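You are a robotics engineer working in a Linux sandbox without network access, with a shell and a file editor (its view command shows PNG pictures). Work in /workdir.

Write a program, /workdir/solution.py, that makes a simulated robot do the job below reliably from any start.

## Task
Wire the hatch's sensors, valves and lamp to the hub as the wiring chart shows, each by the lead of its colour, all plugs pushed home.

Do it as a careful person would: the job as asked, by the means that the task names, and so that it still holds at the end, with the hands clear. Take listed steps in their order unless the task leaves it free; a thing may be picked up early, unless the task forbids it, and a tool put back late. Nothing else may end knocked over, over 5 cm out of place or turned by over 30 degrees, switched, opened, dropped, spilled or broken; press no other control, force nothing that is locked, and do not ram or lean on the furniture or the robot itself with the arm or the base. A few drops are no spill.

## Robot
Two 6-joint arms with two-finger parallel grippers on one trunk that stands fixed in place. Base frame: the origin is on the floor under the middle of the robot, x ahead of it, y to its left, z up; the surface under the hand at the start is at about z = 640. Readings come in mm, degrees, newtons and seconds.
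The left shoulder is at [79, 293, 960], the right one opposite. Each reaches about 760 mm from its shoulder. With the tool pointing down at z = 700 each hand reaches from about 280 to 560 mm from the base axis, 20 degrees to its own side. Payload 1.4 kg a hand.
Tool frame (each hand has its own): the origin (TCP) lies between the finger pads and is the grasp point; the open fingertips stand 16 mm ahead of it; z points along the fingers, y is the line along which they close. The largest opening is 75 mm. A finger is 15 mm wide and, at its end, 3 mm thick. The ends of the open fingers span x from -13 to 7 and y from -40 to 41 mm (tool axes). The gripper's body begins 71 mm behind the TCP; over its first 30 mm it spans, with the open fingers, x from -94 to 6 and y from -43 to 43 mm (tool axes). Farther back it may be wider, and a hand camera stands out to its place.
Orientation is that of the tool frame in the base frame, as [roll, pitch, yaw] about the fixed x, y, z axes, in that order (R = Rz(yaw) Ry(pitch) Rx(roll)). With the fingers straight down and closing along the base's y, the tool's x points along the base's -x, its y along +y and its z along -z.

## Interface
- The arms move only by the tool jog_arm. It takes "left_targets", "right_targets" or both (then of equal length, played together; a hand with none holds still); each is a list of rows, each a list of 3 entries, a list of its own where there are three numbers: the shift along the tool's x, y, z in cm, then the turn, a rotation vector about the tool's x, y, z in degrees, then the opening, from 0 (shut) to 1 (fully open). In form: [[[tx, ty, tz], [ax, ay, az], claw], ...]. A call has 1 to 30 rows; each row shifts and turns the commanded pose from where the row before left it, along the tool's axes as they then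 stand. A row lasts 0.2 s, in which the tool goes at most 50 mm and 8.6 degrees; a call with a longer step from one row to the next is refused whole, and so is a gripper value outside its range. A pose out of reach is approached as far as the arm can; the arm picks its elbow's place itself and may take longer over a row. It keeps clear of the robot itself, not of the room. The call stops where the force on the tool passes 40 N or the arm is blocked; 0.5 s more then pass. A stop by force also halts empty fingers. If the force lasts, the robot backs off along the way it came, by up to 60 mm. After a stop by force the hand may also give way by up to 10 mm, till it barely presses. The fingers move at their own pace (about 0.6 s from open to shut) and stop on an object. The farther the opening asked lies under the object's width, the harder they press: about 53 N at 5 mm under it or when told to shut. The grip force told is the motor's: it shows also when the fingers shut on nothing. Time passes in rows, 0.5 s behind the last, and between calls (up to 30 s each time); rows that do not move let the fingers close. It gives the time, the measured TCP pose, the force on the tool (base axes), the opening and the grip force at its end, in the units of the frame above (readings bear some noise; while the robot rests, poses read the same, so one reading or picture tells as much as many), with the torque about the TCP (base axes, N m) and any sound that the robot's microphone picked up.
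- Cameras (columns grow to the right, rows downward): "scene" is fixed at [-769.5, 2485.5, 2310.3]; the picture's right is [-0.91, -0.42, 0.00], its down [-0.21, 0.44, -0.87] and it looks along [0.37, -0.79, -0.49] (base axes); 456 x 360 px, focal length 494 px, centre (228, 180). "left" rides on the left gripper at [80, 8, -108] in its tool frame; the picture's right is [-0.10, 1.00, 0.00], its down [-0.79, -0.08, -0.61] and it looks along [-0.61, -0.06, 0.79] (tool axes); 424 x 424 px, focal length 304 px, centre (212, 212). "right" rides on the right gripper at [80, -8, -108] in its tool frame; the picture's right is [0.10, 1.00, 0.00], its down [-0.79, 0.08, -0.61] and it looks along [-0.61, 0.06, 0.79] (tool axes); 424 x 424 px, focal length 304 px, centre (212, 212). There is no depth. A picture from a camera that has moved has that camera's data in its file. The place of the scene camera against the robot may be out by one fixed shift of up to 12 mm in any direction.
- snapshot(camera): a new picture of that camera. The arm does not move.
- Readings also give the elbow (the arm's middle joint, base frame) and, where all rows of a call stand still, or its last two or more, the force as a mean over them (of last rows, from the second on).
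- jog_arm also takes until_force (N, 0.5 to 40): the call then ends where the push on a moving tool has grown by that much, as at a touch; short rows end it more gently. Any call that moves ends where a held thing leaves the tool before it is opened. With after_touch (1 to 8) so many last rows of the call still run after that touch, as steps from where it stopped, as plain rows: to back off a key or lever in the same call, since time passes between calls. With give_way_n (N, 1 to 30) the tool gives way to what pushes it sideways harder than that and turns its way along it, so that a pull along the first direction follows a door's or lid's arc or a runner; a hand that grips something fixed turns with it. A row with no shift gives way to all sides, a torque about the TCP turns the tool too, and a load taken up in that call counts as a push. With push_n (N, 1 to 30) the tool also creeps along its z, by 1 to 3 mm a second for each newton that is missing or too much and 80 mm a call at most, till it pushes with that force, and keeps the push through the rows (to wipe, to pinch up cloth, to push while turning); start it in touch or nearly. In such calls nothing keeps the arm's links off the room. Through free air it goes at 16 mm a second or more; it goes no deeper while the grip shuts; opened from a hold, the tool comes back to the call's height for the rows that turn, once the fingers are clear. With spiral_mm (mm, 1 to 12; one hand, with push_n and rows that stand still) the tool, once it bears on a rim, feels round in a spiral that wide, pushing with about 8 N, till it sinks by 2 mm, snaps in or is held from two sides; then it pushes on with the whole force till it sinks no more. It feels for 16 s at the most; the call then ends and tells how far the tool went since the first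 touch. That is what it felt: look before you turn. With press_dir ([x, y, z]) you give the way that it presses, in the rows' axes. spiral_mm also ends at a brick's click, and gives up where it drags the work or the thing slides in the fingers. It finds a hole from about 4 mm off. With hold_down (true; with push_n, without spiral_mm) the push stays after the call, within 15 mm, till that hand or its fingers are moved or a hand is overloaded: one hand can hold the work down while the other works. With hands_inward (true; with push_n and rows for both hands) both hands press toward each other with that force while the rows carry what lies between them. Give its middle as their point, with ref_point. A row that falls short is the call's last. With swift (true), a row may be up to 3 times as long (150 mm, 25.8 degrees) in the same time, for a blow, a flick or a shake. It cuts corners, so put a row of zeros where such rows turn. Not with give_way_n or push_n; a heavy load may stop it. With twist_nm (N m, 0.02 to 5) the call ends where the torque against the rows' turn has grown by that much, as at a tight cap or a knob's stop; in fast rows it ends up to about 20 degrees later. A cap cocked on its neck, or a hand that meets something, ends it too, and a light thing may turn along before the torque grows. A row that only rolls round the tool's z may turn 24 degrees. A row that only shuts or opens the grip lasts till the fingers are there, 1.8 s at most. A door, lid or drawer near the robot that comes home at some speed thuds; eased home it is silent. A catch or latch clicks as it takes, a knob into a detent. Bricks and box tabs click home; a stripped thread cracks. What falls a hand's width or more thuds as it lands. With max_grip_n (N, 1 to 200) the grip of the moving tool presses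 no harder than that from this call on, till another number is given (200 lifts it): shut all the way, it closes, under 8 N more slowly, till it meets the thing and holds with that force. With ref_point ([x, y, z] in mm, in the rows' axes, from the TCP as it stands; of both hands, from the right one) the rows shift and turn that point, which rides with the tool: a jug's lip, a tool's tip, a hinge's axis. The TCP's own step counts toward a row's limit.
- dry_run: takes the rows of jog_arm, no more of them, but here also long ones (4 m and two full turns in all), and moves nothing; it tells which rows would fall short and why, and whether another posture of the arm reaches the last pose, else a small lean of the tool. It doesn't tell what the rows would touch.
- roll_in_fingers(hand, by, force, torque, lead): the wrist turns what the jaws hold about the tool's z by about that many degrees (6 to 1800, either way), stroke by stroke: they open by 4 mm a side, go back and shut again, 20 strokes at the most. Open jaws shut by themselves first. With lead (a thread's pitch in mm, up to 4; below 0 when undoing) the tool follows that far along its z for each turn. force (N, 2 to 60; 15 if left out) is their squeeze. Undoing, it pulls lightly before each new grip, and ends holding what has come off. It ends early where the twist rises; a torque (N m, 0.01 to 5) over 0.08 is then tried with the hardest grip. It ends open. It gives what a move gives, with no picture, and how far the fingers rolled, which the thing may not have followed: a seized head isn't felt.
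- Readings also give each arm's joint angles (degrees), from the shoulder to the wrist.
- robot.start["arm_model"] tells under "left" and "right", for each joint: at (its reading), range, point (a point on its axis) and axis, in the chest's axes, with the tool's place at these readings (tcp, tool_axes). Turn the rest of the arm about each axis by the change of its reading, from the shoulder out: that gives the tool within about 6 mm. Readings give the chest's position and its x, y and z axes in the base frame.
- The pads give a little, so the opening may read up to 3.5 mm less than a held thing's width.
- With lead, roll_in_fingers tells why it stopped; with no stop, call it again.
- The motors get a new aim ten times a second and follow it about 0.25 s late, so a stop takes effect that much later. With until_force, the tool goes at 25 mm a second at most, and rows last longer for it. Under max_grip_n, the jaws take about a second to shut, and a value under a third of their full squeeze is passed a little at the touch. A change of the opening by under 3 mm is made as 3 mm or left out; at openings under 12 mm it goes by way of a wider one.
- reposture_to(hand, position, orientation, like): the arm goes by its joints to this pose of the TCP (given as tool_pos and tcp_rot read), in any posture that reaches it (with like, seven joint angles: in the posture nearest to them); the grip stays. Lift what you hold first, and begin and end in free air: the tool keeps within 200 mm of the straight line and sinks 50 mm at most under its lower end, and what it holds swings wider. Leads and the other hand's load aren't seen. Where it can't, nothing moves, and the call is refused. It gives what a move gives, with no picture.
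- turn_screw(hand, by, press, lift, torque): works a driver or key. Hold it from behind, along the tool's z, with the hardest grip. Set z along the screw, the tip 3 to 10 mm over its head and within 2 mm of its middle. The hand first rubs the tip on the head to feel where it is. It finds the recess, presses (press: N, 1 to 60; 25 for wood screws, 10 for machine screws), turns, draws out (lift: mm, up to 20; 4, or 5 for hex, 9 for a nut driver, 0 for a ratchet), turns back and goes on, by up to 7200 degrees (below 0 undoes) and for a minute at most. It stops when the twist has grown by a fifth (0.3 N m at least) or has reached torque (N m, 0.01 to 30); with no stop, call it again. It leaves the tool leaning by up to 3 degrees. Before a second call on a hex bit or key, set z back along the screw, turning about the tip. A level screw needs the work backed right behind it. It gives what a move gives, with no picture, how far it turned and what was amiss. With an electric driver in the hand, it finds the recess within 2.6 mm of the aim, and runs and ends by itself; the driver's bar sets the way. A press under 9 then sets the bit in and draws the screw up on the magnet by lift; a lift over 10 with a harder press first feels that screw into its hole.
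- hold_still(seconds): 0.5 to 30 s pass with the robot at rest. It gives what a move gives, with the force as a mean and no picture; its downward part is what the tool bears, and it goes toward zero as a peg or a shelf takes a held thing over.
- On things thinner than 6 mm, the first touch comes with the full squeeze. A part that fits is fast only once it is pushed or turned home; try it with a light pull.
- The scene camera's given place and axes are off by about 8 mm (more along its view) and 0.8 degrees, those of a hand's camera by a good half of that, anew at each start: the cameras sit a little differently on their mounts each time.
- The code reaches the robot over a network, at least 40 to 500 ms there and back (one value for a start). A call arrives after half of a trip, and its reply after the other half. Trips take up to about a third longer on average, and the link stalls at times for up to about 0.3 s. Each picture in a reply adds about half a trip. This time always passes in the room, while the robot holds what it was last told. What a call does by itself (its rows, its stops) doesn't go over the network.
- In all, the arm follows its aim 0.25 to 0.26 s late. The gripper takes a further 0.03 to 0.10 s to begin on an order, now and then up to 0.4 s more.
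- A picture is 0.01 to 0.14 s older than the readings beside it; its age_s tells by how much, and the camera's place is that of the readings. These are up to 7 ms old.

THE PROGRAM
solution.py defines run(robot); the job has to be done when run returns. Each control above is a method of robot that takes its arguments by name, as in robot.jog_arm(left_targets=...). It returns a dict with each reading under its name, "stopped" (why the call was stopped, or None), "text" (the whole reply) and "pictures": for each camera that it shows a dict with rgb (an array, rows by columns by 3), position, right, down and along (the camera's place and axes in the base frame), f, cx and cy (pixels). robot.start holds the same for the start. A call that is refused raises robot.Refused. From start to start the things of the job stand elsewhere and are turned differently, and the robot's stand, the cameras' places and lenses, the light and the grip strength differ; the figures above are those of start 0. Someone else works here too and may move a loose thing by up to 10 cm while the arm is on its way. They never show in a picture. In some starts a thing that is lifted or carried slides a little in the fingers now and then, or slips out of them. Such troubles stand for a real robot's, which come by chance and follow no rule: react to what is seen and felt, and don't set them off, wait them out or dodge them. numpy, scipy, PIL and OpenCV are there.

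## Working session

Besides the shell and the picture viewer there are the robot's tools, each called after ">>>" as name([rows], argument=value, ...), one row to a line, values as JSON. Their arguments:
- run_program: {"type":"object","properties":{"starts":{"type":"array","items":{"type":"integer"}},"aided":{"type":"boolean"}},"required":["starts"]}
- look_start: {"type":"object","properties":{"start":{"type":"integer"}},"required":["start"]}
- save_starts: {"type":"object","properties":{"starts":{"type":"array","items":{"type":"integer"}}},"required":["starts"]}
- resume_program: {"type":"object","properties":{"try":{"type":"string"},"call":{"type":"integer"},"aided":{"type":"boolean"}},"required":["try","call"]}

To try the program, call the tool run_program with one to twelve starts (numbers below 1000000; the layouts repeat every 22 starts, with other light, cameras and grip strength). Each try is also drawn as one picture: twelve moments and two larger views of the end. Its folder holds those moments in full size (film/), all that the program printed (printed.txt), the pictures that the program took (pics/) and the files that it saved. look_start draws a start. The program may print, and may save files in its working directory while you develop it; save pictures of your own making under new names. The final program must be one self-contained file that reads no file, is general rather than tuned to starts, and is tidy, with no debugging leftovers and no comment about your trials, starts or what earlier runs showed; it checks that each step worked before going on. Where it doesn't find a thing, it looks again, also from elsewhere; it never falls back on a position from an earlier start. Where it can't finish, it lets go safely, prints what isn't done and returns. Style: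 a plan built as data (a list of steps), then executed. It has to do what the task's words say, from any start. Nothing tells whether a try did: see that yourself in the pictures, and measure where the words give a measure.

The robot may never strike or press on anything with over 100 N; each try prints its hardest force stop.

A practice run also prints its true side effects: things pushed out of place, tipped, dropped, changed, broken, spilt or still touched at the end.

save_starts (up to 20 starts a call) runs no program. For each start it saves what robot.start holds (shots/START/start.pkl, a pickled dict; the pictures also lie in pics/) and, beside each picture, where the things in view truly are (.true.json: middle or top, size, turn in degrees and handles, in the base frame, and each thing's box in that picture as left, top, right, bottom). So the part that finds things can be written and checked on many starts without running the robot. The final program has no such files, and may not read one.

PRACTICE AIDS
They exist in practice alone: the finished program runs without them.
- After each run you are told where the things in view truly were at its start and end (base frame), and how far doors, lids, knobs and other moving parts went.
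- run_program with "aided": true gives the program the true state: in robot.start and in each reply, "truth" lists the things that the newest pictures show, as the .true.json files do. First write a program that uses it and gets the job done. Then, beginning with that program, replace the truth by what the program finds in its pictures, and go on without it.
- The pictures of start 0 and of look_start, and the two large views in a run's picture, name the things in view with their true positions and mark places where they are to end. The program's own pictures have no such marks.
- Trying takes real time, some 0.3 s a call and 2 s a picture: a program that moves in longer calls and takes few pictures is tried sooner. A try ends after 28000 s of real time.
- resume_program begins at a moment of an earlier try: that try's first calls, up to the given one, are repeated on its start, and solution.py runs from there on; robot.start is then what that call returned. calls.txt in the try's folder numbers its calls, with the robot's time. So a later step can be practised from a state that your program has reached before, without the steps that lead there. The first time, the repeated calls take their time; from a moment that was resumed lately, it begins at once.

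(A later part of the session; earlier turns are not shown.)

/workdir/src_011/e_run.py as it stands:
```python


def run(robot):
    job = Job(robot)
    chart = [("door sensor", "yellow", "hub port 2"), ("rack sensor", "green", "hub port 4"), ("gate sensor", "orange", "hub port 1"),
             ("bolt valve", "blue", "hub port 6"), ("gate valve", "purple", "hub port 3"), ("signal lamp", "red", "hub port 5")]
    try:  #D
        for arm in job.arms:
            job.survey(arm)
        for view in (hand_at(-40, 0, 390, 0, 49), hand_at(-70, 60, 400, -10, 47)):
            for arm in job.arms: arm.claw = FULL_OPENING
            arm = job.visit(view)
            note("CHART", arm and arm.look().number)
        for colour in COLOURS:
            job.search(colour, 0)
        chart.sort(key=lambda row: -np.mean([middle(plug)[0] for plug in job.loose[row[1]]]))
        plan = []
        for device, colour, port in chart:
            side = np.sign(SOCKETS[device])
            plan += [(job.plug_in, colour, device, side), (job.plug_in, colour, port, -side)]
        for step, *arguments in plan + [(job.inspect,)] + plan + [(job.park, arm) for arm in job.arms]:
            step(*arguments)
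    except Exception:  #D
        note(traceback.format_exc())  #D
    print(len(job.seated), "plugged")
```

```bash
cd /workdir && cat src/c_arm.py
```

```text
# ---------------------------------------------------------------- the arms

class Arm:
    """One arm: its kinematics, their calibration against the plate, its camera and its moves."""

    # How far off the model may be: six joint offsets, the sag of four joints, the plate's pose, the tool's seat.
    FIX_SPREAD = np.array([1, 1, 1, 6, 2, 3, 2, 2, 3, 3, 150, 150, 15, 0.3, 0.3, 10, 2, 2, 2, 0.6, 0.6, 0.6])
    PLATE_PLACE = [10, 11, 15]
    WORKPLACE = frame(400, 0, PLATE_HEIGHT)
    PLAY = spread(0.8, 0.9, 0.8, 0.2, 0.2, 0.2)
    STRAIN = spread(4, 2, 4, 0.5, 0.8, 0.5)
    EASY_POSTURE = np.array([20.0, 40, 110, 0, 90, 0])
    # Degrees by which each joint gives under one newton metre.
    SOFTNESS = np.array([0.2, 0.2, 0.18, 5.0, 5.0, 5.0])

    def __init__(self, robot, side, arms, filled):
        self.robot, self.side, self.arms, self.filled = robot, side, arms, filled
        self.sign = 1 if side == "left" else -1
        model = robot.start["arm_model"][side]
        moving = np.any(model["axis"], axis=1)
        chest = frame_of_axes(robot.start["chest position"], robot.start["chest axes"])
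        self.zero, self.limits = np.array(model["at"])[moving], np.array(model["range"])[moving]
        self.pivots = carry(chest, model["point"])[moving]
        self.axes = unit(np.array(model["axis"])[moving]) @ chest[:3, :3].T
        self.tool_at_zero = chest @ frame_of_axes(model["tcp"], model["tool_axes"])
        self.joints, self.heard_snap, self.caution = self.zero, False, 0
        self.read(robot.start)
        self.aim, self.claw = self.joints, FULL_OPENING
        self.plate_colour = np.array(PLATE_COLOUR, float)
        self.forget_calibration()
        self.mount = self.told_mount = inv(self.told_pose) @ camera_pose(robot.start["pictures"][side])
        self.mount_doubt = spread(2.5, 2.5, 7, 0.5, 0.5, 0.5)
        self.mount_readings = []
        # A gripped plug's pose in the tool frame: as planned, as found when it was gripped, and as last seen.
        self.planned = self.gripped = self.held = None

    def forget_calibration(self):
        self.lost, self.calibrated = True, False
        self.prior = self.fix, self.fix_doubt = np.zeros(len(self.FIX_SPREAD)), np.eye(len(self.FIX_SPREAD))
        self.sightings, self.misfit = [], np.eye(4)

    # kinematics

    def chain(self, joints):
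        """Tool poses in the base frame for joint angles (..., 6), and their Jacobians."""
        turns = twist(np.concatenate([np.zeros(joints.shape + (3,)), (joints - self.zero)[..., None] * self.axes], -1))
        turns[..., :3, 3] = self.pivots - np.einsum("...ij,...j->...i", turns[..., :3, :3], self.pivots)
        pose, pivots, axes = np.eye(4), [], []
        for n in range(6):
            pose = pose @ turns[..., n, :, :]
            pivots.append(pose[..., :3, :3] @ self.pivots[n] + pose[..., :3, 3])
            axes.append(pose[..., :3, :3] @ self.axes[n])
        pose = pose @ self.tool_at_zero
        columns = [np.concatenate([np.radians(np.cross(axis, pose[..., :3, 3] - pivot)), axis], -1)
                   for pivot, axis in zip(pivots, axes)]
        return pose, np.stack(columns, -1)

    def model(self, joints, fix):
        """Where the tool truly is in the plate frame, by a calibration."""
        offsets, sag, plate, seat = np.split(fix * self.FIX_SPREAD, [6, 10, 16], axis=-1)
        bent = joints + offsets
        bent[..., 1:5] += sag * np.degrees(self.chain(joints)[1][..., 2, 1:5]) / 1000
        return twist(plate) @ inv(self.WORKPLACE) @ self.chain(bent)[0] @ twist(seat)

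    def tool_at(self, joints):
        return self.model(joints, self.fix) @ self.misfit

    @property
    def pose(self):
        return self.tool_at(self.joints)

    def solve(self, targets, joints, pose_at):
        """Joint angles that bring pose_at to the targets; NaN where there are none."""
        joints = np.broadcast_to(joints, targets.shape[:-2] + (6,))
        for _ in range(25):
            pose, jacobian = self.chain(joints)
            miss = untwist(inv(pose_at(joints)) @ targets)
            if np.abs(miss).max() < 0.005:
                break
            miss = (miss.reshape(miss.shape[:-1] + (2, 3)) @ np.swapaxes(pose[..., :3, :3], -1, -2)).reshape(miss.shape)
            change = np.linalg.solve(jacobian + 1e-6 * np.eye(6), miss[..., None])[..., 0]
            joints = joints + change / np.maximum(1, np.abs(change).max(-1, keepdims=True) / 25)
        return np.where(np.abs(miss).max(-1, keepdims=True) < 0.1, (joints + 180) % 360 - 180, np.nan)

    def joints_for(self, poses):
        return self.solve(poses, self.EASY_POSTURE, self.tool_at)

    def joints_for_told(self, pose, near):
        joints = self.solve(pose, near, lambda joints: self.chain(joints)[0])
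        return near if np.isnan(joints).any() else joints

    def leeway(self, joints):
        """Degrees to the nearest joint limit, or to an elbow too straight to steer with."""
        room = np.minimum(joints - self.limits[:, 0] - [0, 0, 25, 0, 15, 0], self.limits[:, 1] - joints - [0, 0, 0, 0, 15, 0])
        return np.nan_to_num(room.min(-1), nan=-90)

    def clearance(self, joints):
        """Millimetres between the robot's platform and the wrist or hand."""
        joints = np.nan_to_num(joints, nan=180)
        forearm = self.chain(np.where([1, 1, 1, 0, 0, 0], joints, self.zero))[0] @ inv(self.tool_at_zero)
        balls = np.concatenate([carry(forearm, self.pivots[3:4]),
                                carry(self.chain(joints)[0], HAND_BALLS[:, :3] * [1, self.sign, 1])], -2)
        beyond = np.stack([balls[..., 0] - PLATFORM_FRONT, np.abs(balls[..., 2] - PLATFORM_Z) - PLATFORM_HALF])
        gaps = norm(beyond.clip(0), axis=0) + np.minimum(beyond.max(0), 0)
        return (gaps - np.r_[WRIST_RADIUS, HAND_BALLS[:, 3]]).min(-1) - self.caution

    def room_at(self, poses):
        """How easily the tool gets to these poses: the joints' leeway, or less if the platform is near."""
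        joints = self.joints_for(poses)
        return np.minimum(self.leeway(joints), self.clearance(joints) / 2)

    def cleared(self, *poses):
        """These poses, each shifted forward as far as it takes to keep well off the platform."""
        poses = np.array(poses)
        for _ in range(8):
            joints = self.joints_for(poses)
            lack = np.where(np.isnan(joints[:, 0]), 20 * (poses[:, 0, 3] < 0), 20 - self.clearance(joints))
            if lack.max() <= 0:
                break
            poses[:, 0, 3] += (lack > 0) * np.maximum(lack, 10)
        return poses

    def way_to(self, end, start=None):
        """Poses that lead the tool up, round the platform, over the plugs and down to a pose."""
        def climb(pose):
            return [raised(pose, height) for height in np.arange(20, TRAVEL_Z - 15 - pose[2, 3], 27)]

        start = self.pose if start is None else start
        tops = self.cleared(aloft(start), aloft(end))
        first, last = self.joints_for(tops)
        if np.isnan(first + last).any():
            return [*tops, end]
        across = self.tool_at(np.linspace(first, last, 2 + int(np.abs(last - first).max() / 25)))
        across[:, :3, 3] = np.linspace(*tops[:, :3, 3], len(across))
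        return [*self.cleared(*climb(start), *across, *climb(end)[::-1]), end]

    # readings and moves

    def call(self, control, **arguments):
        COUNT[1] += 1  #D
        try:
            return getattr(self.robot, control)(**arguments)
        except self.robot.Refused as refusal:
            raise Trouble(f"{control} was refused: {refusal}") from refusal

    def read(self, reply):
        self.told_pose = frame(*reply[f"{self.side}_tool_pos"], *reply[f"{self.side}_tcp_rot"])
        self.joints = self.joints_for_told(self.told_pose, np.delete(reply[f"{self.side}_joint angles"], 2))
        self.opening = reply[f"{self.side}_gripper_width"]
        self.force = np.array(reply.get(f"{self.side}_mean force", reply[f"{self.side}_ft_force"]))
        self.heard_snap |= "snap" in str(reply.get("heard"))
        if reply["stopped"]:
            self.aim = self.joints

    def route(self, goals, pace, turn_pace=8):
        """Aims, row by row: the tool runs straight from goal to goal and turns as the joints would turn it."""
        aims = [self.chain(self.aim)[0]]
        for start, goal in zip([self.aim, *goals], goals):
            trace = self.chain(np.linspace(start, goal, 11))[0]
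            turn = 10 * norm(untwist(inv(trace[:-1]) @ trace[1:])[:, 3:], axis=1).max()
            count = int(max(norm(trace[-1, :3, 3] - trace[0, :3, 3]) / pace, turn / turn_pace)) + 1
            leg = self.chain(np.linspace(start, goal, count + 1))[0]
            leg[:, :3, 3] = np.linspace(leg[0, :3, 3], leg[-1, :3, 3], count + 1)
            aims += list(leg[1:])
        return np.array(aims)

    def rows(self, aims):
        return [[list(step[:3] / 10), list(step[3:]), self.claw / FULL_OPENING]
                for step in untwist(inv(aims[:-1]) @ aims[1:])]

    def drive(self, goals, pace=40, rest=2):
        """Go through these joint angles. Gives the reason if the move ends early."""
        aims = self.route(goals, pace)
        rows = self.rows(np.concatenate([aims] + [aims[-1:]] * rest))
        for first in range(0, len(rows), MOST_ROWS):
            reply = self.call("jog_arm", **{f"{self.side}_targets": rows[first:first + MOST_ROWS]})
            for arm in self.arms:
                arm.read(reply)
            note("   jog", COUNT[1], self.side, len(rows), "t", reply["time_s"], "at", eul(self.pose @ frame(pitch=180)), "q", self.joints, "lag", 10 * (goals[-1] - self.joints), "F", self.force, "w", self.opening, reply[self.side + "_grasp_force"], reply["stopped"] or "", {k: v for k, v in reply.items() if not k.startswith(("left_", "right_", "chest", "head", "left joints", "right joints", "stops so")) and k not in ("stopped", "text", "time_s", "pictures", "truth", "arm_model")} or "")  #D
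            if reply["stopped"] or "out of reach" in reply["text"]:
                self.aim = self.joints
                self.caution = min(self.caution + 5 * ("robot's body" in reply["text"]), 15)
                return reply["stopped"] or "out of reach"
        self.aim = goals[-1]
        return None

    def go(self, *goals, **options):
        reason = self.drive(goals, **options)
        if reason:
            raise Trouble(f"the {self.side} arm stopped: {reason}")

    def goals_for(self, *poses):
        goals = self.joints_for(np.array(poses))
        if self.leeway(goals).min() < -8:
            raise Trouble(f"the {self.side} arm cannot reach that far")
        return goals

    def move(self, *poses, fine=False, **options):
        """Take the tool through these poses. A fine move allows for the way that the joints trail their aim."""
        self.go(*self.goals_for(*poses) + fine * (self.aim - self.joints), **options)

    def can_follow(self, *poses):
        """Whether the tool can go through these poses without the robot being in its own way."""
        goals = self.joints_for(np.array(poses))
        if self.leeway(goals).min() < -8:
            return False
        rows = self.rows(self.route(goals, 300, 50))[:MOST_ROWS]
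        text = self.call("dry_run", **{f"{self.side}_targets": rows})["text"]
        if "short" in text: note("dry", self.side, text[:200])  #D
        return "short" not in text

    def go_near(self, pose):
        """Take the tool as near to a pose as the platform allows. False if it does not get there."""
        way = self.way_to(self.cleared(pose)[0])
        return self.can_follow(*way) and not self.drive(self.goals_for(*way))

    def steered(self, joints, pose):
        """These joint angles, changed in shoulder and elbow alone, so that the held plug's tip gets to a pose's place.

        The wrist sticks too much for small corrections.
        """
        for _ in range(3):
            tips = (self.tool_at(joints + 0.01 * np.eye(4, 6, -1)) @ self.held)[:, :3, 3]
            joints = joints + np.r_[np.linalg.solve((tips[1:] - tips[0]).T / 0.01, pose[:3, 3] - tips[0]), 0, 0, 0]
        return joints

    def lead_for(self, joints, force):
        """How far the aim has to lie beyond these joint angles for the held plug to press along x with this force."""
        pose, jacobian = self.chain(joints)
        push = force * (pose @ inv(self.tool_at(joints)))[:3, 0]
        lever = pose[:3, :3] @ self.held[:3, 3]
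        return self.SOFTNESS * (jacobian.T @ np.r_[np.degrees(push), np.cross(lever, push)]) / 1000

    def grip(self, opening):
        self.claw = opening
        self.drive([self.aim], rest=1)

    # pictures

    def snap(self, at_fingers=False):
        """A new picture, and the same without the gripper and what it holds."""
        reply = self.call("snapshot", camera=self.side)
        shot = reply["pictures"][self.side]
        self.truth = reply.get("truth")  #D
        self.mount_readings.append(untwist(inv(self.told_pose @ self.told_mount) @ camera_pose(shot)))
        mount = self.told_mount @ twist(np.median(self.mount_readings, axis=0))
        self.joints = self.joints_for_told(camera_pose(shot) @ inv(mount), self.joints)
        picture = Picture(shot, self.plate_colour)
        COUNT[0] += 1; picture.number = COUNT[0]  #D
        if "snap" in str(reply.get("heard")): note("NOTE snap heard in a picture")  #D
        if at_fingers:
            self.check_mount(picture)
        in_hand = [] if self.held is None else [plug_hull(self.held)]
        return picture, picture.without(inv(self.mount), gripper_hulls(self.opening) + in_hand)

    def check_mount(self, picture):
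        """Refine where the camera sits, from the fingers' outline."""
        found = match(picture, lambda eye: fingers_outline(eye, self.opening),
                      lambda step: inv(self.mount @ twist(step)), self.mount_doubt)
        if found.share > 0.5:
            self.mount = self.mount @ twist(found.step)
            self.mount_doubt = inv(inv(self.mount_doubt) + found.information / 4)
        note("mount", self.side, found.step, found.share, untwist(inv(self.told_mount) @ self.mount))  #D

    def look(self, at_fingers=False, strained=False):
        """Take a picture and learn from it where the hand is. A strained arm is bent and unfit to be calibrated."""
        picture, clear = self.snap(at_fingers)
        pose, found = self.match_plate(clear, self.model(self.joints, self.fix), self.STRAIN if strained else self.doubt())
        if strained:
            self.misfit = twist(found.step) if found.share > 0.55 else self.misfit
        elif found.share > 0.55:
            if found.count > 60 and norm(found.step[:3]) > 3.5 and self.calibrated:
                note("NOTE shift", found.step)  #D
                self.allow_shift(6, 1.2)
                for arm in self.arms:
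                    arm.lost = arm is not self
            self.learn(pose, found)
        elif found.count > 50:
            for arm in self.arms:
                arm.lost = True
            raise Trouble("the plate is not where it was")
        picture.view = inv(self.pose @ self.mount)
        pixels = clear.project(picture.view, [[x, y, 0] for x in range(-160, 90, 10) for y in range(-320, 321, 10)])
        if clear.shows(pixels).sum() > 150:
            white = np.median(sample(picture.rgb, pixels[None, clear.shows(pixels)])[0], axis=0)
            picture.rgb, self.plate_colour = picture.rgb / white, self.plate_colour * white
        uv = picture.project(picture.view, plate_outline(inv(picture.view)[:3, 3]).points); show(picture, (uv[clear.shows(uv)], (0, 0, 255)), (picture.project(inv(self.mount), fingers_outline(self.mount[:3, 3], self.opening).points), (0, 255, 0)))  #D
        pickle.dump(dict(side=self.side, view=picture.view, mount=self.mount, joints=self.joints, aim=self.aim, opening=self.opening, held=self.held, colour=self.plate_colour, filled=dict(self.filled), force=self.force, truth=self.truth, f=picture.focal), open("ov/%03d.pkl" % picture.number, "wb"))  #D
        return picture

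    def fix_slopes(self, joints):
        """The model's poses, and how they change (in the tool frame) with each number of the calibration."""
        fixes = self.fix + 1e-3 * np.r_[np.zeros((1, len(self.fix))), np.eye(len(self.fix))]
        poses = self.model(joints[..., None, :], fixes)
        return poses[..., 0, :, :], np.swapaxes(untwist(inv(poses[..., :1, :, :]) @ poses[..., 1:, :, :]), -1, -2) / 1e-3

    def doubt(self):
        slopes = self.fix_slopes(self.joints)[1]
        return 1.5 * slopes @ self.fix_doubt @ slopes.T + self.PLAY

    def match_plate(self, picture, guess, doubt):
        """The tool's pose, by the plate's outline near a guess, and how well that matched."""
        picture = picture.without(inv(guess @ self.mount), [plug_hull(socket_pose(name)) for name in self.filled])
        found = match(picture, plate_outline, lambda step: inv(guess @ twist(step) @ self.mount), doubt)
        note("  pic", picture.number, self.side, "step", found.step, "share", found.share, "n", found.count)  #D
        return guess @ twist(found.step), found

    def seek_plate(self):
        """Take a picture and look for the plate anywhere in it. False if it is not there."""
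        _, clear = self.snap(at_fingers=not self.calibrated)
        if self.calibrated:
            view = find_shifted_plate(clear, inv(self.pose @ self.mount))
        else:
            view = find_plate(clear, self.told_pose @ self.mount)
        if view is not None:
            pose, found = self.match_plate(clear, inv(self.mount @ view), spread(3, 3, 3, 0.5, 0.5, 0.8))
            if self.calibrated: note("NOTE plate moved", eul(self.pose @ inv(pose))[[0, 1, 5]])  #D
            if found.share > 0.65 and found.count > 60:
                self.allow_shift(100, 10)
                self.learn(pose, found)
                self.lost = False
        note("seek plate", not self.lost)  #D
        return not self.lost

    def allow_shift(self, shift, turn):
        """Keep what was learnt of the arm, but allow for the plate having slid."""
        slack = np.zeros(len(self.fix))
        slack[self.PLATE_PLACE] = shift, shift, turn
        self.prior, self.sightings = (self.fix, self.fix_doubt + spread(*slack / self.FIX_SPREAD)), []

    def learn(self, pose, found):
        """Fit the calibration anew, with one more sighting of the plate."""
        weight = found.information @ inv(np.eye(6) + self.PLAY @ found.information)
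        self.sightings.append((self.joints, pose @ self.mount, weight))
        joints, cameras, weights = map(np.array, zip(*self.sightings))
        before, firmness = self.prior[0], inv(self.prior[1])
        for _ in range(3):
            poses, slopes = self.fix_slopes(joints)
            misses = untwist(inv(poses) @ cameras @ inv(self.mount))
            trust = 1 / (1 + np.einsum("ni,nij,nj->n", misses, weights, misses) / 30)
            trust[-1] = 1
            pull = np.einsum("n,nia,nij->naj", trust, slopes, weights)
            self.fix_doubt = inv(firmness + np.einsum("naj,njb->ab", pull, slopes))
            self.fix = self.fix + self.fix_doubt @ (np.einsum("naj,nj->a", pull, misses) + firmness @ (before - self.fix))
        self.misfit = inv(self.model(self.joints, self.fix)) @ pose
```

```bash
cd /workdir && sed -n 1,250p src/d_job.py
```

```text
# ---------------------------------------------------------------- the job

Grasp = namedtuple("Grasp", "cost arm plug hold turn")

# A plug's tip against its home: bearing on the socket's ring, entered, seated, and shoving the plate along.
ON_RING, ENTERED, SEATED, SHOVING = -9.3, -8.3, -2.5, 6.5
# How far before its home a plug's tip stops to be looked at.
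GAPS = 20, 13
# The stages of a push: where the tip is aimed, against its home, and the force (N) that the wrist is wound up for.
PUSHES = (-5, 11), (-3.5, 14), (-2, 16), (-1, 18), (0, 20)
# Square millimetres of another lead between the fingers that would get caught.
CROWDED = 10


def hand_points():
    """Points all over the fingers, the gripper's body and the camera, in the tool frame."""
    fingers = [np.linspace(start, end, 8) for corners in finger_corners(FINGER, PICK_OPENING)
               for start, end in zip(corners, corners[1:])]
    body = itertools.product(np.linspace(-94, 9, 6), np.linspace(-50, 50, 6), (-66, -100))
    camera = itertools.product((62, 87, 112), (-32, 0, 32), (-92, -135))
    return np.concatenate([*fingers, list(body), list(camera)])


class Job:
    """What is known of the leads and sockets, and the steps that work on them."""

    HAND_POINTS = hand_points()
    PLACES = np.array([frame(x, y, PLUG_RADIUS, yaw=yaw) @ inv(GRIP_SPOT) for x in range(-126, 20, 18)
                       for y in range(-280, 281, 20) for yaw in (-75, -50, -25, 0, 25, 50, 75)])

    def __init__(self, robot):
        self.loose = {colour: [] for colour in COLOURS}
        self.chart, self.filled, self.seated = [], {}, set()
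        self.attempt, self.in_work = 0, None
        self.dice = np.random.default_rng(0)
        self.cables = CableMap()
        self.arms = []
        self.arms += [Arm(robot, side, self.arms, self.filled) for side in ("left", "right")]

    # getting about

    def park(self, arm):
        place = hand_at(300, arm.sign * 420, 900)
        if norm((arm.told_pose - place)[:3, 3]) > 40:
            arm.move(*arm.way_to(arm.tool_at(arm.joints_for_told(place, arm.EASY_POSTURE))), rest=0)

    def get_ready(self, arm):
        """Take the other arm out of the way, and see to it that this one knows where the plate is."""
        for other in self.arms:
            if other is not arm:
                self.park(other)
        if arm.lost:
            self.find_bearings(arm)

    def find_bearings(self, arm):
        """Look for the plate from one place after another."""
        if arm.held is None:
            arm.claw = FULL_OPENING
        near = np.clip(arm.pose[1, 3], -120, 120)
        for (z, tilt), y in itertools.product(((190, 10), (260, 0)), near + np.array([0, 120, -120, 240, -240]) * arm.sign):
            lead_allows = arm.held is None or (z < 200 and abs(y - near) < 200)
            if lead_allows and arm.go_near(hand_at(-50, y, z, 0, tilt)) and arm.seek_plate():
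                return
        raise Trouble("the plate is not in sight")

    def is_clear(self, hand):
        """Whether a hand in this pose, and on its way down to it, keeps off the devices and their plugs."""
        x, y, z = carry(hand, self.HAND_POINTS).T
        top = np.select([np.abs(y) < HUB_HALF + 5, y > 0, x < FACE_X + 12], [HUB_TOP, DEVICE_TOP, DEVICE_TOP], LAMP_TOP)
        touching = (x > BACK_X + 15) | (x > FACE_X - 3) & (np.abs(y) < 315) & (z < top + 4)
        for name in self.filled:
            touching |= (x > HOME_X - BOOT_END - 3) & (np.abs(y - SOCKETS[name]) < 8) & (z < SOCKET_Z + 9)
        return not touching.any()

    def visit(self, hand):
        """Take whichever arm gets there best to this pose. Gives that arm, or None."""
        for arm in self.arms:
            if np.abs(untwist(inv(hand) @ arm.pose)).max() < 7 and not arm.lost:
                return arm
        for arm in sorted(self.arms, key=lambda arm: -np.nan_to_num(arm.joints_for(hand)[2])):
            if arm.room_at(arm.cleared(hand)[0]) > -8:
                self.get_ready(arm)
                if arm.go_near(hand):
                    return arm
        return None

    # looking about

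    def look(self, arm, **options):
        """Take a picture, and bring the map of cables and the list of loose plugs up to date."""
        picture = arm.look(**options)
        self.cables.update(picture.without(inv(arm.mount), gripper_hulls(arm.opening)), self.filled.values())
        for colour, known in self.loose.items():
            taken = [plug_hull(socket_pose(name)) for name in self.sockets_with(colour)]
            seen = find_plugs(picture.without(picture.view, taken), colour) if len(taken) < 2 else []
            for plug in seen: show_plug(picture, colour, plug)  #D
            unseen = [plug for plug in known if all(norm(middle(plug) - middle(other)) > 160 for other in seen)]
            self.loose[colour] = (seen + unseen)[:2 - len(taken)]
        return picture

    def sockets_with(self, colour):
        return [name for name in self.filled if self.filled[name] == colour]

    def forget(self, colour, plug):
        self.loose[colour] = [other for other in self.loose[colour] if other is not plug]

    def survey(self, arm):
        """Calibrate an arm from a few views of the plate."""
        arm.forget_calibration()
        if not arm.seek_plate():
            self.get_ready(arm)
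        self.look(arm)
        y = np.clip(carry(arm.pose @ inv(arm.told_pose), [[400, arm.sign * 230, 800]])[0, 1], -280, 280)
        for view, claw in ((hand_at(-70, y, 200, 0, -15), FULL_OPENING),
                           (hand_at(-80, y, 130, 0, -15), 40),
                           (hand_at(0, y, 100, -25 * np.sign(y), 30), PICK_OPENING),
                           (hand_at(0, y, 80, 25 * np.sign(y), 20), PICK_OPENING)):
            arm.claw = claw
            if arm.go_near(view):
                self.look(arm, at_fingers=claw > PICK_OPENING)
        note("fix", arm.fix * arm.FIX_SPREAD)  #D
        arm.calibrated = True
        self.park(arm)

    def read_chart(self):
        """Look at the wall from one place after another till each lead's device and port have been read."""
        tables = np.zeros((2, len(COLOURS), len(DEVICES)))
        views = [hand_at(-70, y, 400, yaw, tilt) for tilt in (47, 40, 52) for y, yaw in ((0, 0), (60, -10), (-60, 0), (90, 0))]
        for view in views:
            for arm in self.arms:
                arm.claw = FULL_OPENING
            arm = self.visit(view)
            if arm:
                rows = read_rows(arm.look().without(inv(arm.mount), gripper_hulls(arm.opening)))
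                note("CHART", COUNT[0], "".join(str(n + 1) if ok else "-" for n, ok in zip(rows.argmax(2).ravel(), rows.max(2).ravel() > 0.65)))  #D
                clearer = rows.max(2) > np.maximum(tables.max(2), 0.65)
                tables[clearer] = rows[clearer]
            if tables.any(2).all() and all(len(set(table.argmax(1))) == len(table) for table in tables):
                break
        if tables.any(2).sum(1).min() < len(COLOURS) - 1:
            raise Trouble("the wiring chart cannot be read")
        devices, ports = (linear_sum_assignment(table, maximize=True)[1] for table in tables)
        self.chart = [(list(DEVICES)[device], colour, list(PORTS)[port]) for device, colour, port in zip(devices, COLOURS, ports)]

    def search(self, colour, near):
        """Look over the plate, beginning near this y, till the loose plugs of this colour have shown."""
        views = [hand_at(x, y, z, 0, tilt) for y in sorted((-200, 0, 200), key=lambda y: abs(y - near))
                 for x, z, tilt in ((-50, 200, -10), (-80, 170, -27))]
        views += [hand_at(x, y, 130, yaw, tilt) for x, yaw, tilt in ((40, 20, 0), (-80, -20, -25))
                  for y in sorted(range(-300, 301, 120), key=lambda y: abs(y - near))]
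        for view in views:
            if len(self.loose[colour] + self.sockets_with(colour)) == 2:
                break
            arm = self.visit(view)
            if arm:
                self.look(arm)
        if not self.loose[colour]:
            raise Trouble(f"no loose {colour} plug is to be seen")

    def inspect(self):
        """Look along the row of sockets. Only the plugs that are seen to be home go on counting as seated."""
        for y in (220, 50, -50, -220):
            sockets = [name for name in self.seated if abs(SOCKETS[name] - y) < 66]
            arm = sockets and self.visit(hand_at(30, y, 140, 0, 15))
            picture = arm and arm.look()
            for socket in sockets:
                plug = picture and find_in_socket(picture, self.filled[socket], socket)
                if plug is None or plug[0, 3] < HOME_X + SEATED:
                    self.seated.remove(socket)

    # choosing

    def whims(self, count):
        """Random costs that grow as a step drags on, so that the same mishap is not repeated."""
        return self.dice.uniform(0, 3 * max(self.attempt - 3, 0), count)

    def grasps(self, arm, plug, hold):
        """The ways in which this arm can take a plug, the best first. The fingers turn one that lies askew."""
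        turns = range(-30, 31, 5)
        hands = np.array([hand_for(plug, hold, turn) for turn in turns])
        rooms = arm.room_at(np.array([hands, raised(hands, 14)])).min(0)
        costs = np.square(turns) / 30 + np.maximum(10 - rooms, 0) + self.whims(len(turns))
        grasps = [Grasp(cost, arm, plug, hold, turn)
                  for cost, turn, hand, room in zip(costs, turns, hands, rooms) if room > 2 and self.is_clear(hand)]
        return sorted(grasps, key=lambda grasp: grasp.cost)

    def can_do(self, grasp, place):
        """Whether the arm can take the plug like this and bring it to that place."""
        arm, hand = grasp.arm, hand_for(grasp.plug, grasp.hold, grasp.turn)
        self.get_ready(arm)
        above, low = arm.cleared(raised(hand, 50))[0], raised(hand, 14)
        return arm.can_follow(*arm.way_to(above), (above + low) / 2, low, hand, *arm.way_to(hand_for(place, grasp.hold), hand))

    def choose_direct(self, plug, socket):
        """The best grasp by which a plug gets straight to its socket, or None."""
        options = []
        for arm in self.arms:
            room = arm.room_at(hand_for(socket_pose(socket)))
            if room > 5:
                options += [(grasp.cost + max(20 - room, 0), grasp) for grasp in self.grasps(arm, plug, LEANING)]
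        options.sort(key=lambda option: option[0])
        return next((grasp for _, grasp in options[:8] if self.can_do(grasp, socket_pose(socket))), None)

    def rank_places(self, colour, plug, socket):
        """Places to lay a plug down, with their costs: near, free, within the lead's reach and handy for the socket."""
        way = untwist(inv(plug) @ self.PLACES)
        costs = norm(way[:, :2], axis=1) / 10 + np.abs(way[:, 5]) / 10 + self.cables.clutter(colour, self.PLACES) / 2
        costs += sum(self.cables.clutter(colour, self.PLACES @ frame(x=-back), margin=14) for back in (0, 40)) / 20
        for name in self.sockets_with(colour):
            span = carry(self.PLACES, [[-BOOT_END, 0, 0]])[:, 0] - carry(socket_pose(name), [[-BOOT_END, 0, 0]])
            costs += 3 * np.maximum(norm(span, axis=1) - 0.85 * CABLE_LENGTH, 0)
        best = np.argsort(costs)[:500]
        takers = [arm for arm in self.arms if arm.room_at(hand_for(socket_pose(socket))) > 5]
        if not takers:
            raise Trouble(f"no hand reaches {socket}")
        rooms = np.max([arm.room_at(hand_for(self.PLACES[best])) for arm in takers], axis=0)
        costs = costs[best] + 3 * np.maximum(25 - rooms, 0)
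        return self.PLACES[best[np.argsort(costs)[:100]]], np.sort(costs)[:100]

    def choose_relay(self, colour, plug, socket):
        """A grasp for a plug, and a place from where an arm can then take it to its socket."""
        places, costs = self.rank_places(colour, plug, socket)
        options = []
        for arm, (awkwardness, hold) in itertools.product(self.arms, SHIFTING_HOLDS):
            grasps = self.grasps(arm, plug, hold)[:3:2]
            reached = np.flatnonzero(arm.room_at(hand_for(places, hold)) > 5) if grasps else []
            free = [n for n in reached if self.is_clear(hand_for(places[n], hold)) and self.is_clear(hand_for(places[n]))]
            options += [(awkwardness + grasp.cost + costs[n], grasp, places[n]) for grasp in grasps for n in free[:5:4]]
        for _, grasp, place in sorted(options, key=lambda option: option[0])[:30]:
            if self.can_do(grasp, place):
                return grasp, place
        self.forget(colour, plug)
        raise Trouble(f"no hand can get at the {colour} plug")

    # handling a plug

    def approach(self, colour, grasp):
        """Go over a plug and look again. Gives the grasp as it is now, or None if the plug has moved."""
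        arm, hand = grasp.arm, hand_for(grasp.plug, grasp.hold, grasp.turn)
        arm.claw = PICK_OPENING
        arm.move(*arm.way_to(arm.cleared(raised(hand, 50))[0]))
        self.forget(colour, grasp.plug)
        self.look(arm)
        there = [plug for plug in self.loose[colour] if np.abs(untwist(inv(grasp.plug) @ plug)).max() < 8]
        return grasp._replace(plug=there[0]) if there else None

    def take(self, colour, grasp):
        """Lower the fingers round a plug, steering by the camera, and grip it."""
```

```bash
cd /workdir && sed -n 251,460p src/d_job.py; cat src/e_run.py src/x_trouble.py
```

```text
        arm, plug = grasp.arm, grasp.plug
        self.forget(colour, plug)
        for height, pace in ((14, 20), (0, 8), (0, 3)):
            shift = np.clip(((plug - grasp.plug) @ GRIP_SPOT)[:3, 3], [-9, -9, -1], [9, 9, 1])
            arm.move(frame(*shift) @ raised(hand_for(grasp.plug, grasp.hold, grasp.turn), height), fine=True, pace=pace)
            picture = arm.look()
            plug, share = match_plug(picture, colour, plug, plug_doubt(0.8, 1.2, 0.8, 0.01, 0.3, 2))
            if height and share < 0.72:
                propped, propped_share = match_plug(picture, colour, plug @ PROPPED, plug_doubt(2.5, 1.2, 0.8, 0.01, 1.5, 2))
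                if propped_share > share + 0.2:
                    note("NOTE propped", eul(propped)[4])  #D
                    plug, share, grasp = propped, propped_share, grasp._replace(plug=propped)
            show_plug(picture, colour, plug); note("plug", eul(plug), share, "hand", eul(inv(plug @ GRIP_SPOT) @ arm.pose @ inv(grasp.hold)))  #D
            if share < 0.45:
                raise Trouble(f"the {colour} plug is not between the fingers")
            spot = grasp.hold @ inv(arm.pose) @ plug @ GRIP_SPOT
            if np.all(np.abs(spot[:3, 3]) < [3, 4, 2]):
                break
        arm.grip(0)
        if not GRIPPED_OPENINGS[0] < arm.opening < GRIPPED_OPENINGS[1]:
            raise Trouble(f"the fingers did not close on the {colour} plug alone")
        arm.planned = inv(GRIP_SPOT @ grasp.hold)
        arm.gripped = arm.held = arm.planned @ frame(spot[0, 3], 0, spot[2, 3])

    def let_go(self, arm):
        arm.grip(PICK_OPENING)
        arm.planned = arm.gripped = arm.held = None
        arm.move(raised(arm.pose, 16), *arm.cleared(raised(arm.pose, 30), raised(arm.pose, 55)), pace=17)

    def put_down(self, arm, place):
        hand = place @ inv(arm.planned)
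        arm.move(*arm.way_to(raised(hand, 15)), pace=30)
        arm.move(raised(hand, 2), fine=True, pace=8)
        self.let_go(arm)
        self.look(arm)

    def draw_aside(self, colour, grasp):
        """Take a plug with the fingertips alone, above the cables next to it, and move it away from them."""
        shifts = np.array([[x, y, 0, 0, 0, 0] for x in (-15, 0, 18) for y in (-32, -22, -14, 0, 14, 22, 32) if x or y])
        places = grasp.plug @ GRIP_SPOT @ frame(yaw=grasp.turn) @ inv(GRIP_SPOT) @ twist(shifts)
        costs = self.cables.clutter(colour, places) + self.cables.clutter(colour, places, margin=6) / 5 + norm(shifts, axis=1) / 2
        costs += np.maximum(places[:, 0, 3], 0) + 30 * (shifts[:, 0] > 0) + 10 * self.whims(len(places))
        costs += 10 * np.maximum(8 - grasp.arm.room_at(hand_for(places, grasp.hold)), 0)
        costs += [500 * (not self.is_clear(hand_for(place, grasp.hold)) or ground(middle(place)) < 0) for place in places]
        note("NOTE aside", shifts[costs.argmin(), :2], costs.min())  #D
        arm, hold = grasp.arm, raised(grasp.hold, 1.6 * CABLE_RADIUS)
        self.take(colour, grasp._replace(hold=hold))
        end = hand_for(places[costs.argmin()], hold)
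        arm.move(raised(arm.pose, 6), raised(end, 6), raised(end, 1), fine=True, pace=8)
        self.let_go(arm)
        self.look(arm)

    def check_held(self, arm, colour, strained=False):
        """Look how the plug sits in the fingers. Gives its pose."""
        picture = arm.look(strained=strained)
        if arm.opening < GRIPPED_OPENINGS[0]:
            raise Trouble(f"the {colour} plug slipped out of the fingers")
        plug, share = match_plug(picture, colour, arm.pose @ arm.gripped, plug_doubt(0.7, 0.5, 0.5, 0.01, 0.6, 0.6))
        slid, slid_share = match_plug(picture, colour, arm.pose @ arm.gripped, plug_doubt(2.5, 0.4, 2.5, 0.01, 6, 1))
        note("held", eul(GRIP_SPOT @ LEANING @ inv(arm.pose) @ plug), share, "wide", eul(inv(plug) @ slid), slid_share)  #D
        if slid_share > share + 0.15:
            plug, share, arm.gripped = slid, slid_share, inv(arm.pose) @ slid
            note("SLID", untwist(inv(arm.planned @ GRIP_SPOT) @ arm.gripped @ GRIP_SPOT)[[0, 2, 4]])  #D
        show_plug(picture, colour, plug)  #D
        arm.held = inv(arm.pose) @ plug
        shift = np.abs(untwist(inv(arm.planned @ GRIP_SPOT) @ arm.held @ GRIP_SPOT))
        if not strained and (share < 0.4 or np.any(shift > [7, 2, 4, 5, 8, 5])):
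            raise Trouble(f"the {colour} plug has shifted in the fingers")
        return plug

    def line_up(self, arm, colour, home):
        """Bring the held plug's tip to the socket's mouth. Gives how far the joints trail their aim there."""
        large = np.array([1, 1, 1, 0, 0, 0])
        for _ in range(4):
            final = arm.goals_for(home @ frame(x=-6) @ inv(arm.held))[0]
            far = norm((arm.pose @ arm.held - home)[1:3, 3]) > 15
            way = arm.goals_for(*arm.way_to(aloft(home @ frame(x=-60) @ inv(arm.held)))) if far else []
            arm.go(*way, arm.steered(final, home @ frame(x=-40)), pace=30, rest=0)
            arm.go(arm.steered(final, home @ frame(x=-29)), pace=4)
            trail = arm.aim - arm.joints
            for gap in (*GAPS, None):
                miss = untwist(inv(home) @ self.check_held(arm, colour))
                note("miss", miss)  #D
                trail += (1 - 0.35 * large) * (arm.aim - arm.joints - trail)
                if gap == GAPS[0]:
                    # A wrist that is aimed at where it has stuck stays there.
                    trail *= large
                entering = arm.tool_at(arm.steered(arm.joints, home @ frame(x=-6))) @ arm.held
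                if norm(untwist(inv(home) @ entering)[4:]) > 3:
                    break
                if gap:
                    arm.go(arm.steered(arm.joints, home @ frame(x=-gap)) + trail, pace=3)
                elif norm(miss[1:3]) < 3:
                    return trail
        raise Trouble(f"the {colour} plug does not line up with its socket")

    def push_in(self, arm, colour, home, weight):
        """Enter the held plug gently, then push it harder and harder till it snaps. False if it does not go in.

        The plug bears down on its socket with this weight (N) all the while: a push that lifts makes the plate slide.
        """
        self.get_ready(arm)
        trail, start, idle = self.line_up(arm, colour, home), arm.joints, arm.force[2]
        arm.heard_snap, drop = False, 0.0

        def pressing(depth, force):
            joints = arm.steered(start, home @ frame(depth, 0, -drop)) + trail
            return joints + arm.lead_for(joints, force)

        arm.go(pressing(-6, 0), pace=3, rest=0)
        arm.go(pressing(-6, 7.5), pace=10)
        depth = self.check_held(arm, colour, strained=True)[0, 3] - HOME_X
        note("ENTRY", untwist(inv(home) @ arm.pose @ arm.held))  #D
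        if depth > ENTERED:
            for aim, force in PUSHES:
                drop += np.clip((weight + idle - arm.force[2]) / 3.5, -1.5, 2)
                stopped = arm.drive([pressing(aim, force)], pace=12, rest=3)
                note("PUSH", "snap" * arm.heard_snap, arm.force, np.array([drop, (arm.pose @ arm.held)[0, 3] - HOME_X]))  #D
                if (arm.pose @ arm.held)[0, 3] > HOME_X + SHOVING:
                    note("NOTE sliding")  #D
                    for each in self.arms:
                        each.lost = True
                if stopped or arm.heard_snap or arm.lost:
                    break
            arm.go(arm.joints, pace=25)
            if arm.heard_snap:
                return True
        drop = 0.0
        arm.go(pressing(-6, 0), pace=25, rest=0)
        arm.go(pressing(-18, 0), pace=5, rest=0)
        if depth <= ENTERED:
            # The camera judges the plug's distance poorly; where it met the ring tells that better.
            sight = (inv(arm.held) @ arm.mount)[:3, 3]
            arm.gripped = arm.held = arm.held @ frame(*sight / sight[0] * np.clip(ON_RING - depth, -2.5, 4))
        return False

    def insert(self, arm, colour, socket):
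        if not any(self.push_in(arm, colour, socket_pose(socket), weight) for weight in (3.5, 4.5, 3, 6)):
            raise Trouble(f"the {colour} plug does not go into {socket}")
        self.filled[socket], arm.caution = colour, 0
        self.let_go(arm)

    def check_seat(self, colour, socket):
        """Look closely at a plug in its socket. One that is not home is drawn out and pushed in anew."""
        above = raised(hand_for(socket_pose(socket)), 55)
        for view in (above, hand_at(30, SOCKETS[socket], 140, 0, 15), frame(y=8) @ above):
            arm = self.visit(view)
            plug = arm and find_in_socket(self.look(arm), colour, socket)
            if plug is not None and plug[0, 3] > HOME_X + SEATED:
                self.seated.add(socket)
                return
        if plug is not None:
            note("NOTE reseat")  #D
            arm.claw = PICK_OPENING
            self.take(colour, Grasp(0, arm, plug, LEANING, 0))
        del self.filled[socket]
        if plug is not None:
            arm.move(frame(x=-12) @ arm.pose, fine=True, pace=4)
            self.insert(arm, colour, socket)

    def lay_down(self, arm, colour, socket):
        """Lay the held plug on a free place near by."""
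        if (arm.pose @ arm.held)[0, 3] > FACE_X - 15:
            arm.move(frame(x=-25) @ arm.pose, pace=10)
        self.get_ready(arm)
        for place in self.rank_places(colour, arm.pose @ arm.held, socket)[0]:
            hand = place @ inv(arm.planned)
            if self.is_clear(hand) and arm.room_at(hand) > 3 and arm.can_follow(*arm.way_to(hand)):
                self.put_down(arm, place)
                return

    def recover(self):
        """Get the hands empty and up, if something has gone wrong."""
        for arm in self.arms:
            if arm.held is not None and arm.opening > GRIPPED_OPENINGS[0] and self.attempt < MOST_ATTEMPTS - 1:
                self.lay_down(arm, *self.in_work)
            if arm.claw == 0:
                self.let_go(arm)

    def fetch(self, colour, socket, side):
        """Bring the lead's end on this side (1 for left, -1 for right) one move nearer to being plugged in."""
        self.search(colour, 200 * side)
        plug = max(self.loose[colour], key=lambda plug: side * plug[1, 3])
        grasp, place = self.choose_direct(plug, socket), None
        if grasp is None:
            grasp, place = self.choose_relay(colour, plug, socket)
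        note("CHOSE" if place is None else "RELAY", colour, socket, grasp.arm.side, eul(plug), "turn", grasp.turn, *([] if place is None else [grasp.hold is LEANING, eul(place)]))  #D
        grasp = self.approach(colour, grasp)
        if grasp is None:
            return
        if self.cables.clutter(colour, grasp.plug[None])[0] > 0.5: note("NOTE clutter", self.cables.clutter(colour, grasp.plug[None]))  #D
        hemmed_in = middle(grasp.plug)[2] < 2 * PLUG_RADIUS and self.cables.clutter(colour, grasp.plug[None])[0] > CROWDED
        if hemmed_in and self.attempt % 5 < 4:
            self.draw_aside(colour, grasp)
            return
        self.take(colour, grasp)
        if place is None:
            self.insert(grasp.arm, colour, socket)
        else:
            self.put_down(grasp.arm, place)

    def plug_in(self, colour, socket, side):
        self.in_work = colour, socket
        if socket not in self.filled:
            self.fetch(colour, socket, side)
        if socket in self.filled and socket not in self.seated:
            self.check_seat(colour, socket)
        if socket not in self.seated:
            raise Trouble(f"the {colour} plug has not got to {socket}")


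# ---------------------------------------------------------------- the plan

def carry_out(job, plan):
    """Do each step, given as an action and its arguments, again and again till it goes through without trouble."""
    for action, *arguments in plan:
        for job.attempt in range(MOST_ATTEMPTS):
            try:
                job.recover()
                action(*arguments)
                break
            except (Trouble, ValueError, cv2.error) as trouble:
                if not isinstance(trouble, Trouble): note(traceback.format_exc())  #D
                if "not got to" not in str(trouble): note("TROUBLE", trouble)  #D
                if job.attempt == MOST_ATTEMPTS - 1:
                    print(f"Step given up: {trouble}.")


def wiring_plan(job):
    """The leads nearest to the sockets go first, each with its device's end before its hub's end."""
    def distance(row):
        return min([FACE_X - middle(plug)[0] for plug in job.loose[row[1]]], default=np.inf)

    plan = []
    for device, colour, port in sorted(job.chart, key=distance):
        side = np.sign(SOCKETS[device])
        plan += [(job.plug_in, colour, device, side), (job.plug_in, colour, port, -side)]
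    return plan


def run(robot):
    job = Job(robot)
    carry_out(job, [*[(job.survey, arm) for arm in job.arms],
                    (job.read_chart,),
                    *[(job.search, colour, 0) for colour in COLOURS]])
    wiring = wiring_plan(job)
    carry_out(job, [*wiring,
                    (job.inspect,),
                    *wiring,
                    *[(job.park, arm) for arm in job.arms]])
    missing = [socket for socket in SOCKETS if socket not in job.seated]
    print(f"Not plugged in: {', '.join(missing)}." if missing else "All leads are plugged in as the chart shows.")


_run = run
def run(robot):
    rng = np.random.default_rng(int(abs(robot.start["left_tool_pos"][2] * 10 + robot.start["right_tool_pos"][0] * 1000)))
    jog, state = Arm.call, dict(left=3, shifted=0)
    def call(self, control, **k):
        if control == "jog_arm":
            rows = list(k.values())[0]
            if self.held is not None and len(rows) > 9 and state["left"] and rng.random() < 0.22:
                state["left"] -= 1
                n = int(rng.integers(2, len(rows)))
                rows = rows[:n] + [[[0, 0, 0], [0, 0, 0], c] for c in (0.3, 0.3, 0.3, 0, 0, 0)]
                reply = jog(self, control, **{f"{self.side}_targets": rows})
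                note("NOTE TEST DROP", n, "of", len(list(k.values())[0]))
                return {**reply, "stopped": "the held thing left the tool"}
        return jog(self, control, **k)
    Arm.call = call
    fetch = Job.fetch
    def fetch2(self, *a):
        if state["shifted"] < 1 and rng.random() < 0.12:
            state["shifted"] += 1
            d = np.array([rng.uniform(-25, 25), rng.uniform(-70, 70), rng.uniform(-4, 4)])
            note("NOTE TEST SHIFT", d)
            for arm in self.arms:
                arm.fix = arm.fix.copy(); arm.fix[arm.PLATE_PLACE] += d / arm.FIX_SPREAD[arm.PLATE_PLACE]
                arm.prior, arm.sightings = (arm.fix, arm.fix_doubt), []
        return fetch(self, *a)
    Job.fetch = fetch2
    _run(robot)
```

```bash
cd /workdir && cp -r src src_015 && ./build.sh src/d_job.py src/e_run.py src/x_trouble.py && cat dev/odd.sh && cat dev/ends.py
```

```text
#!/bin/bash
# only the unusual events
/workdir/dev/ev.sh "$@" | sed -E 's/( S-?[0-9.]+){12}$//; s/ E\([^)]*\)(( [0-9-]+\/-?[0-9]+){1,3}\* S-?[0-9.]+)$//' | grep -E "==|<|E\(|RELAY|dry" | cut -c1-300
import cv2,glob,numpy as np,sys
ims=[]
for r in sorted(glob.glob('/workdir/runs/%s*'%sys.argv[1])):
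    fs=sorted(glob.glob(r+'/film/*'))
    for f in (fs[2:] if len(sys.argv)>2 else fs[-1:]):
        a=cv2.resize(cv2.imread(f)[110:280,170:470],None,fx=1.6,fy=1.6,interpolation=cv2.INTER_CUBIC); cv2.putText(a,r.split('_')[-1]+' '+f.split('_')[-1][:-4],(3,12),0,0.45,(0,255,255),1); ims.append(a)
while len(ims)%3: ims.append(ims[0]*0)
cv2.imwrite('/workdir/dev/v.png',np.vstack([np.hstack(ims[i:i+3]) for i in range(0,len(ims),3)]))
```

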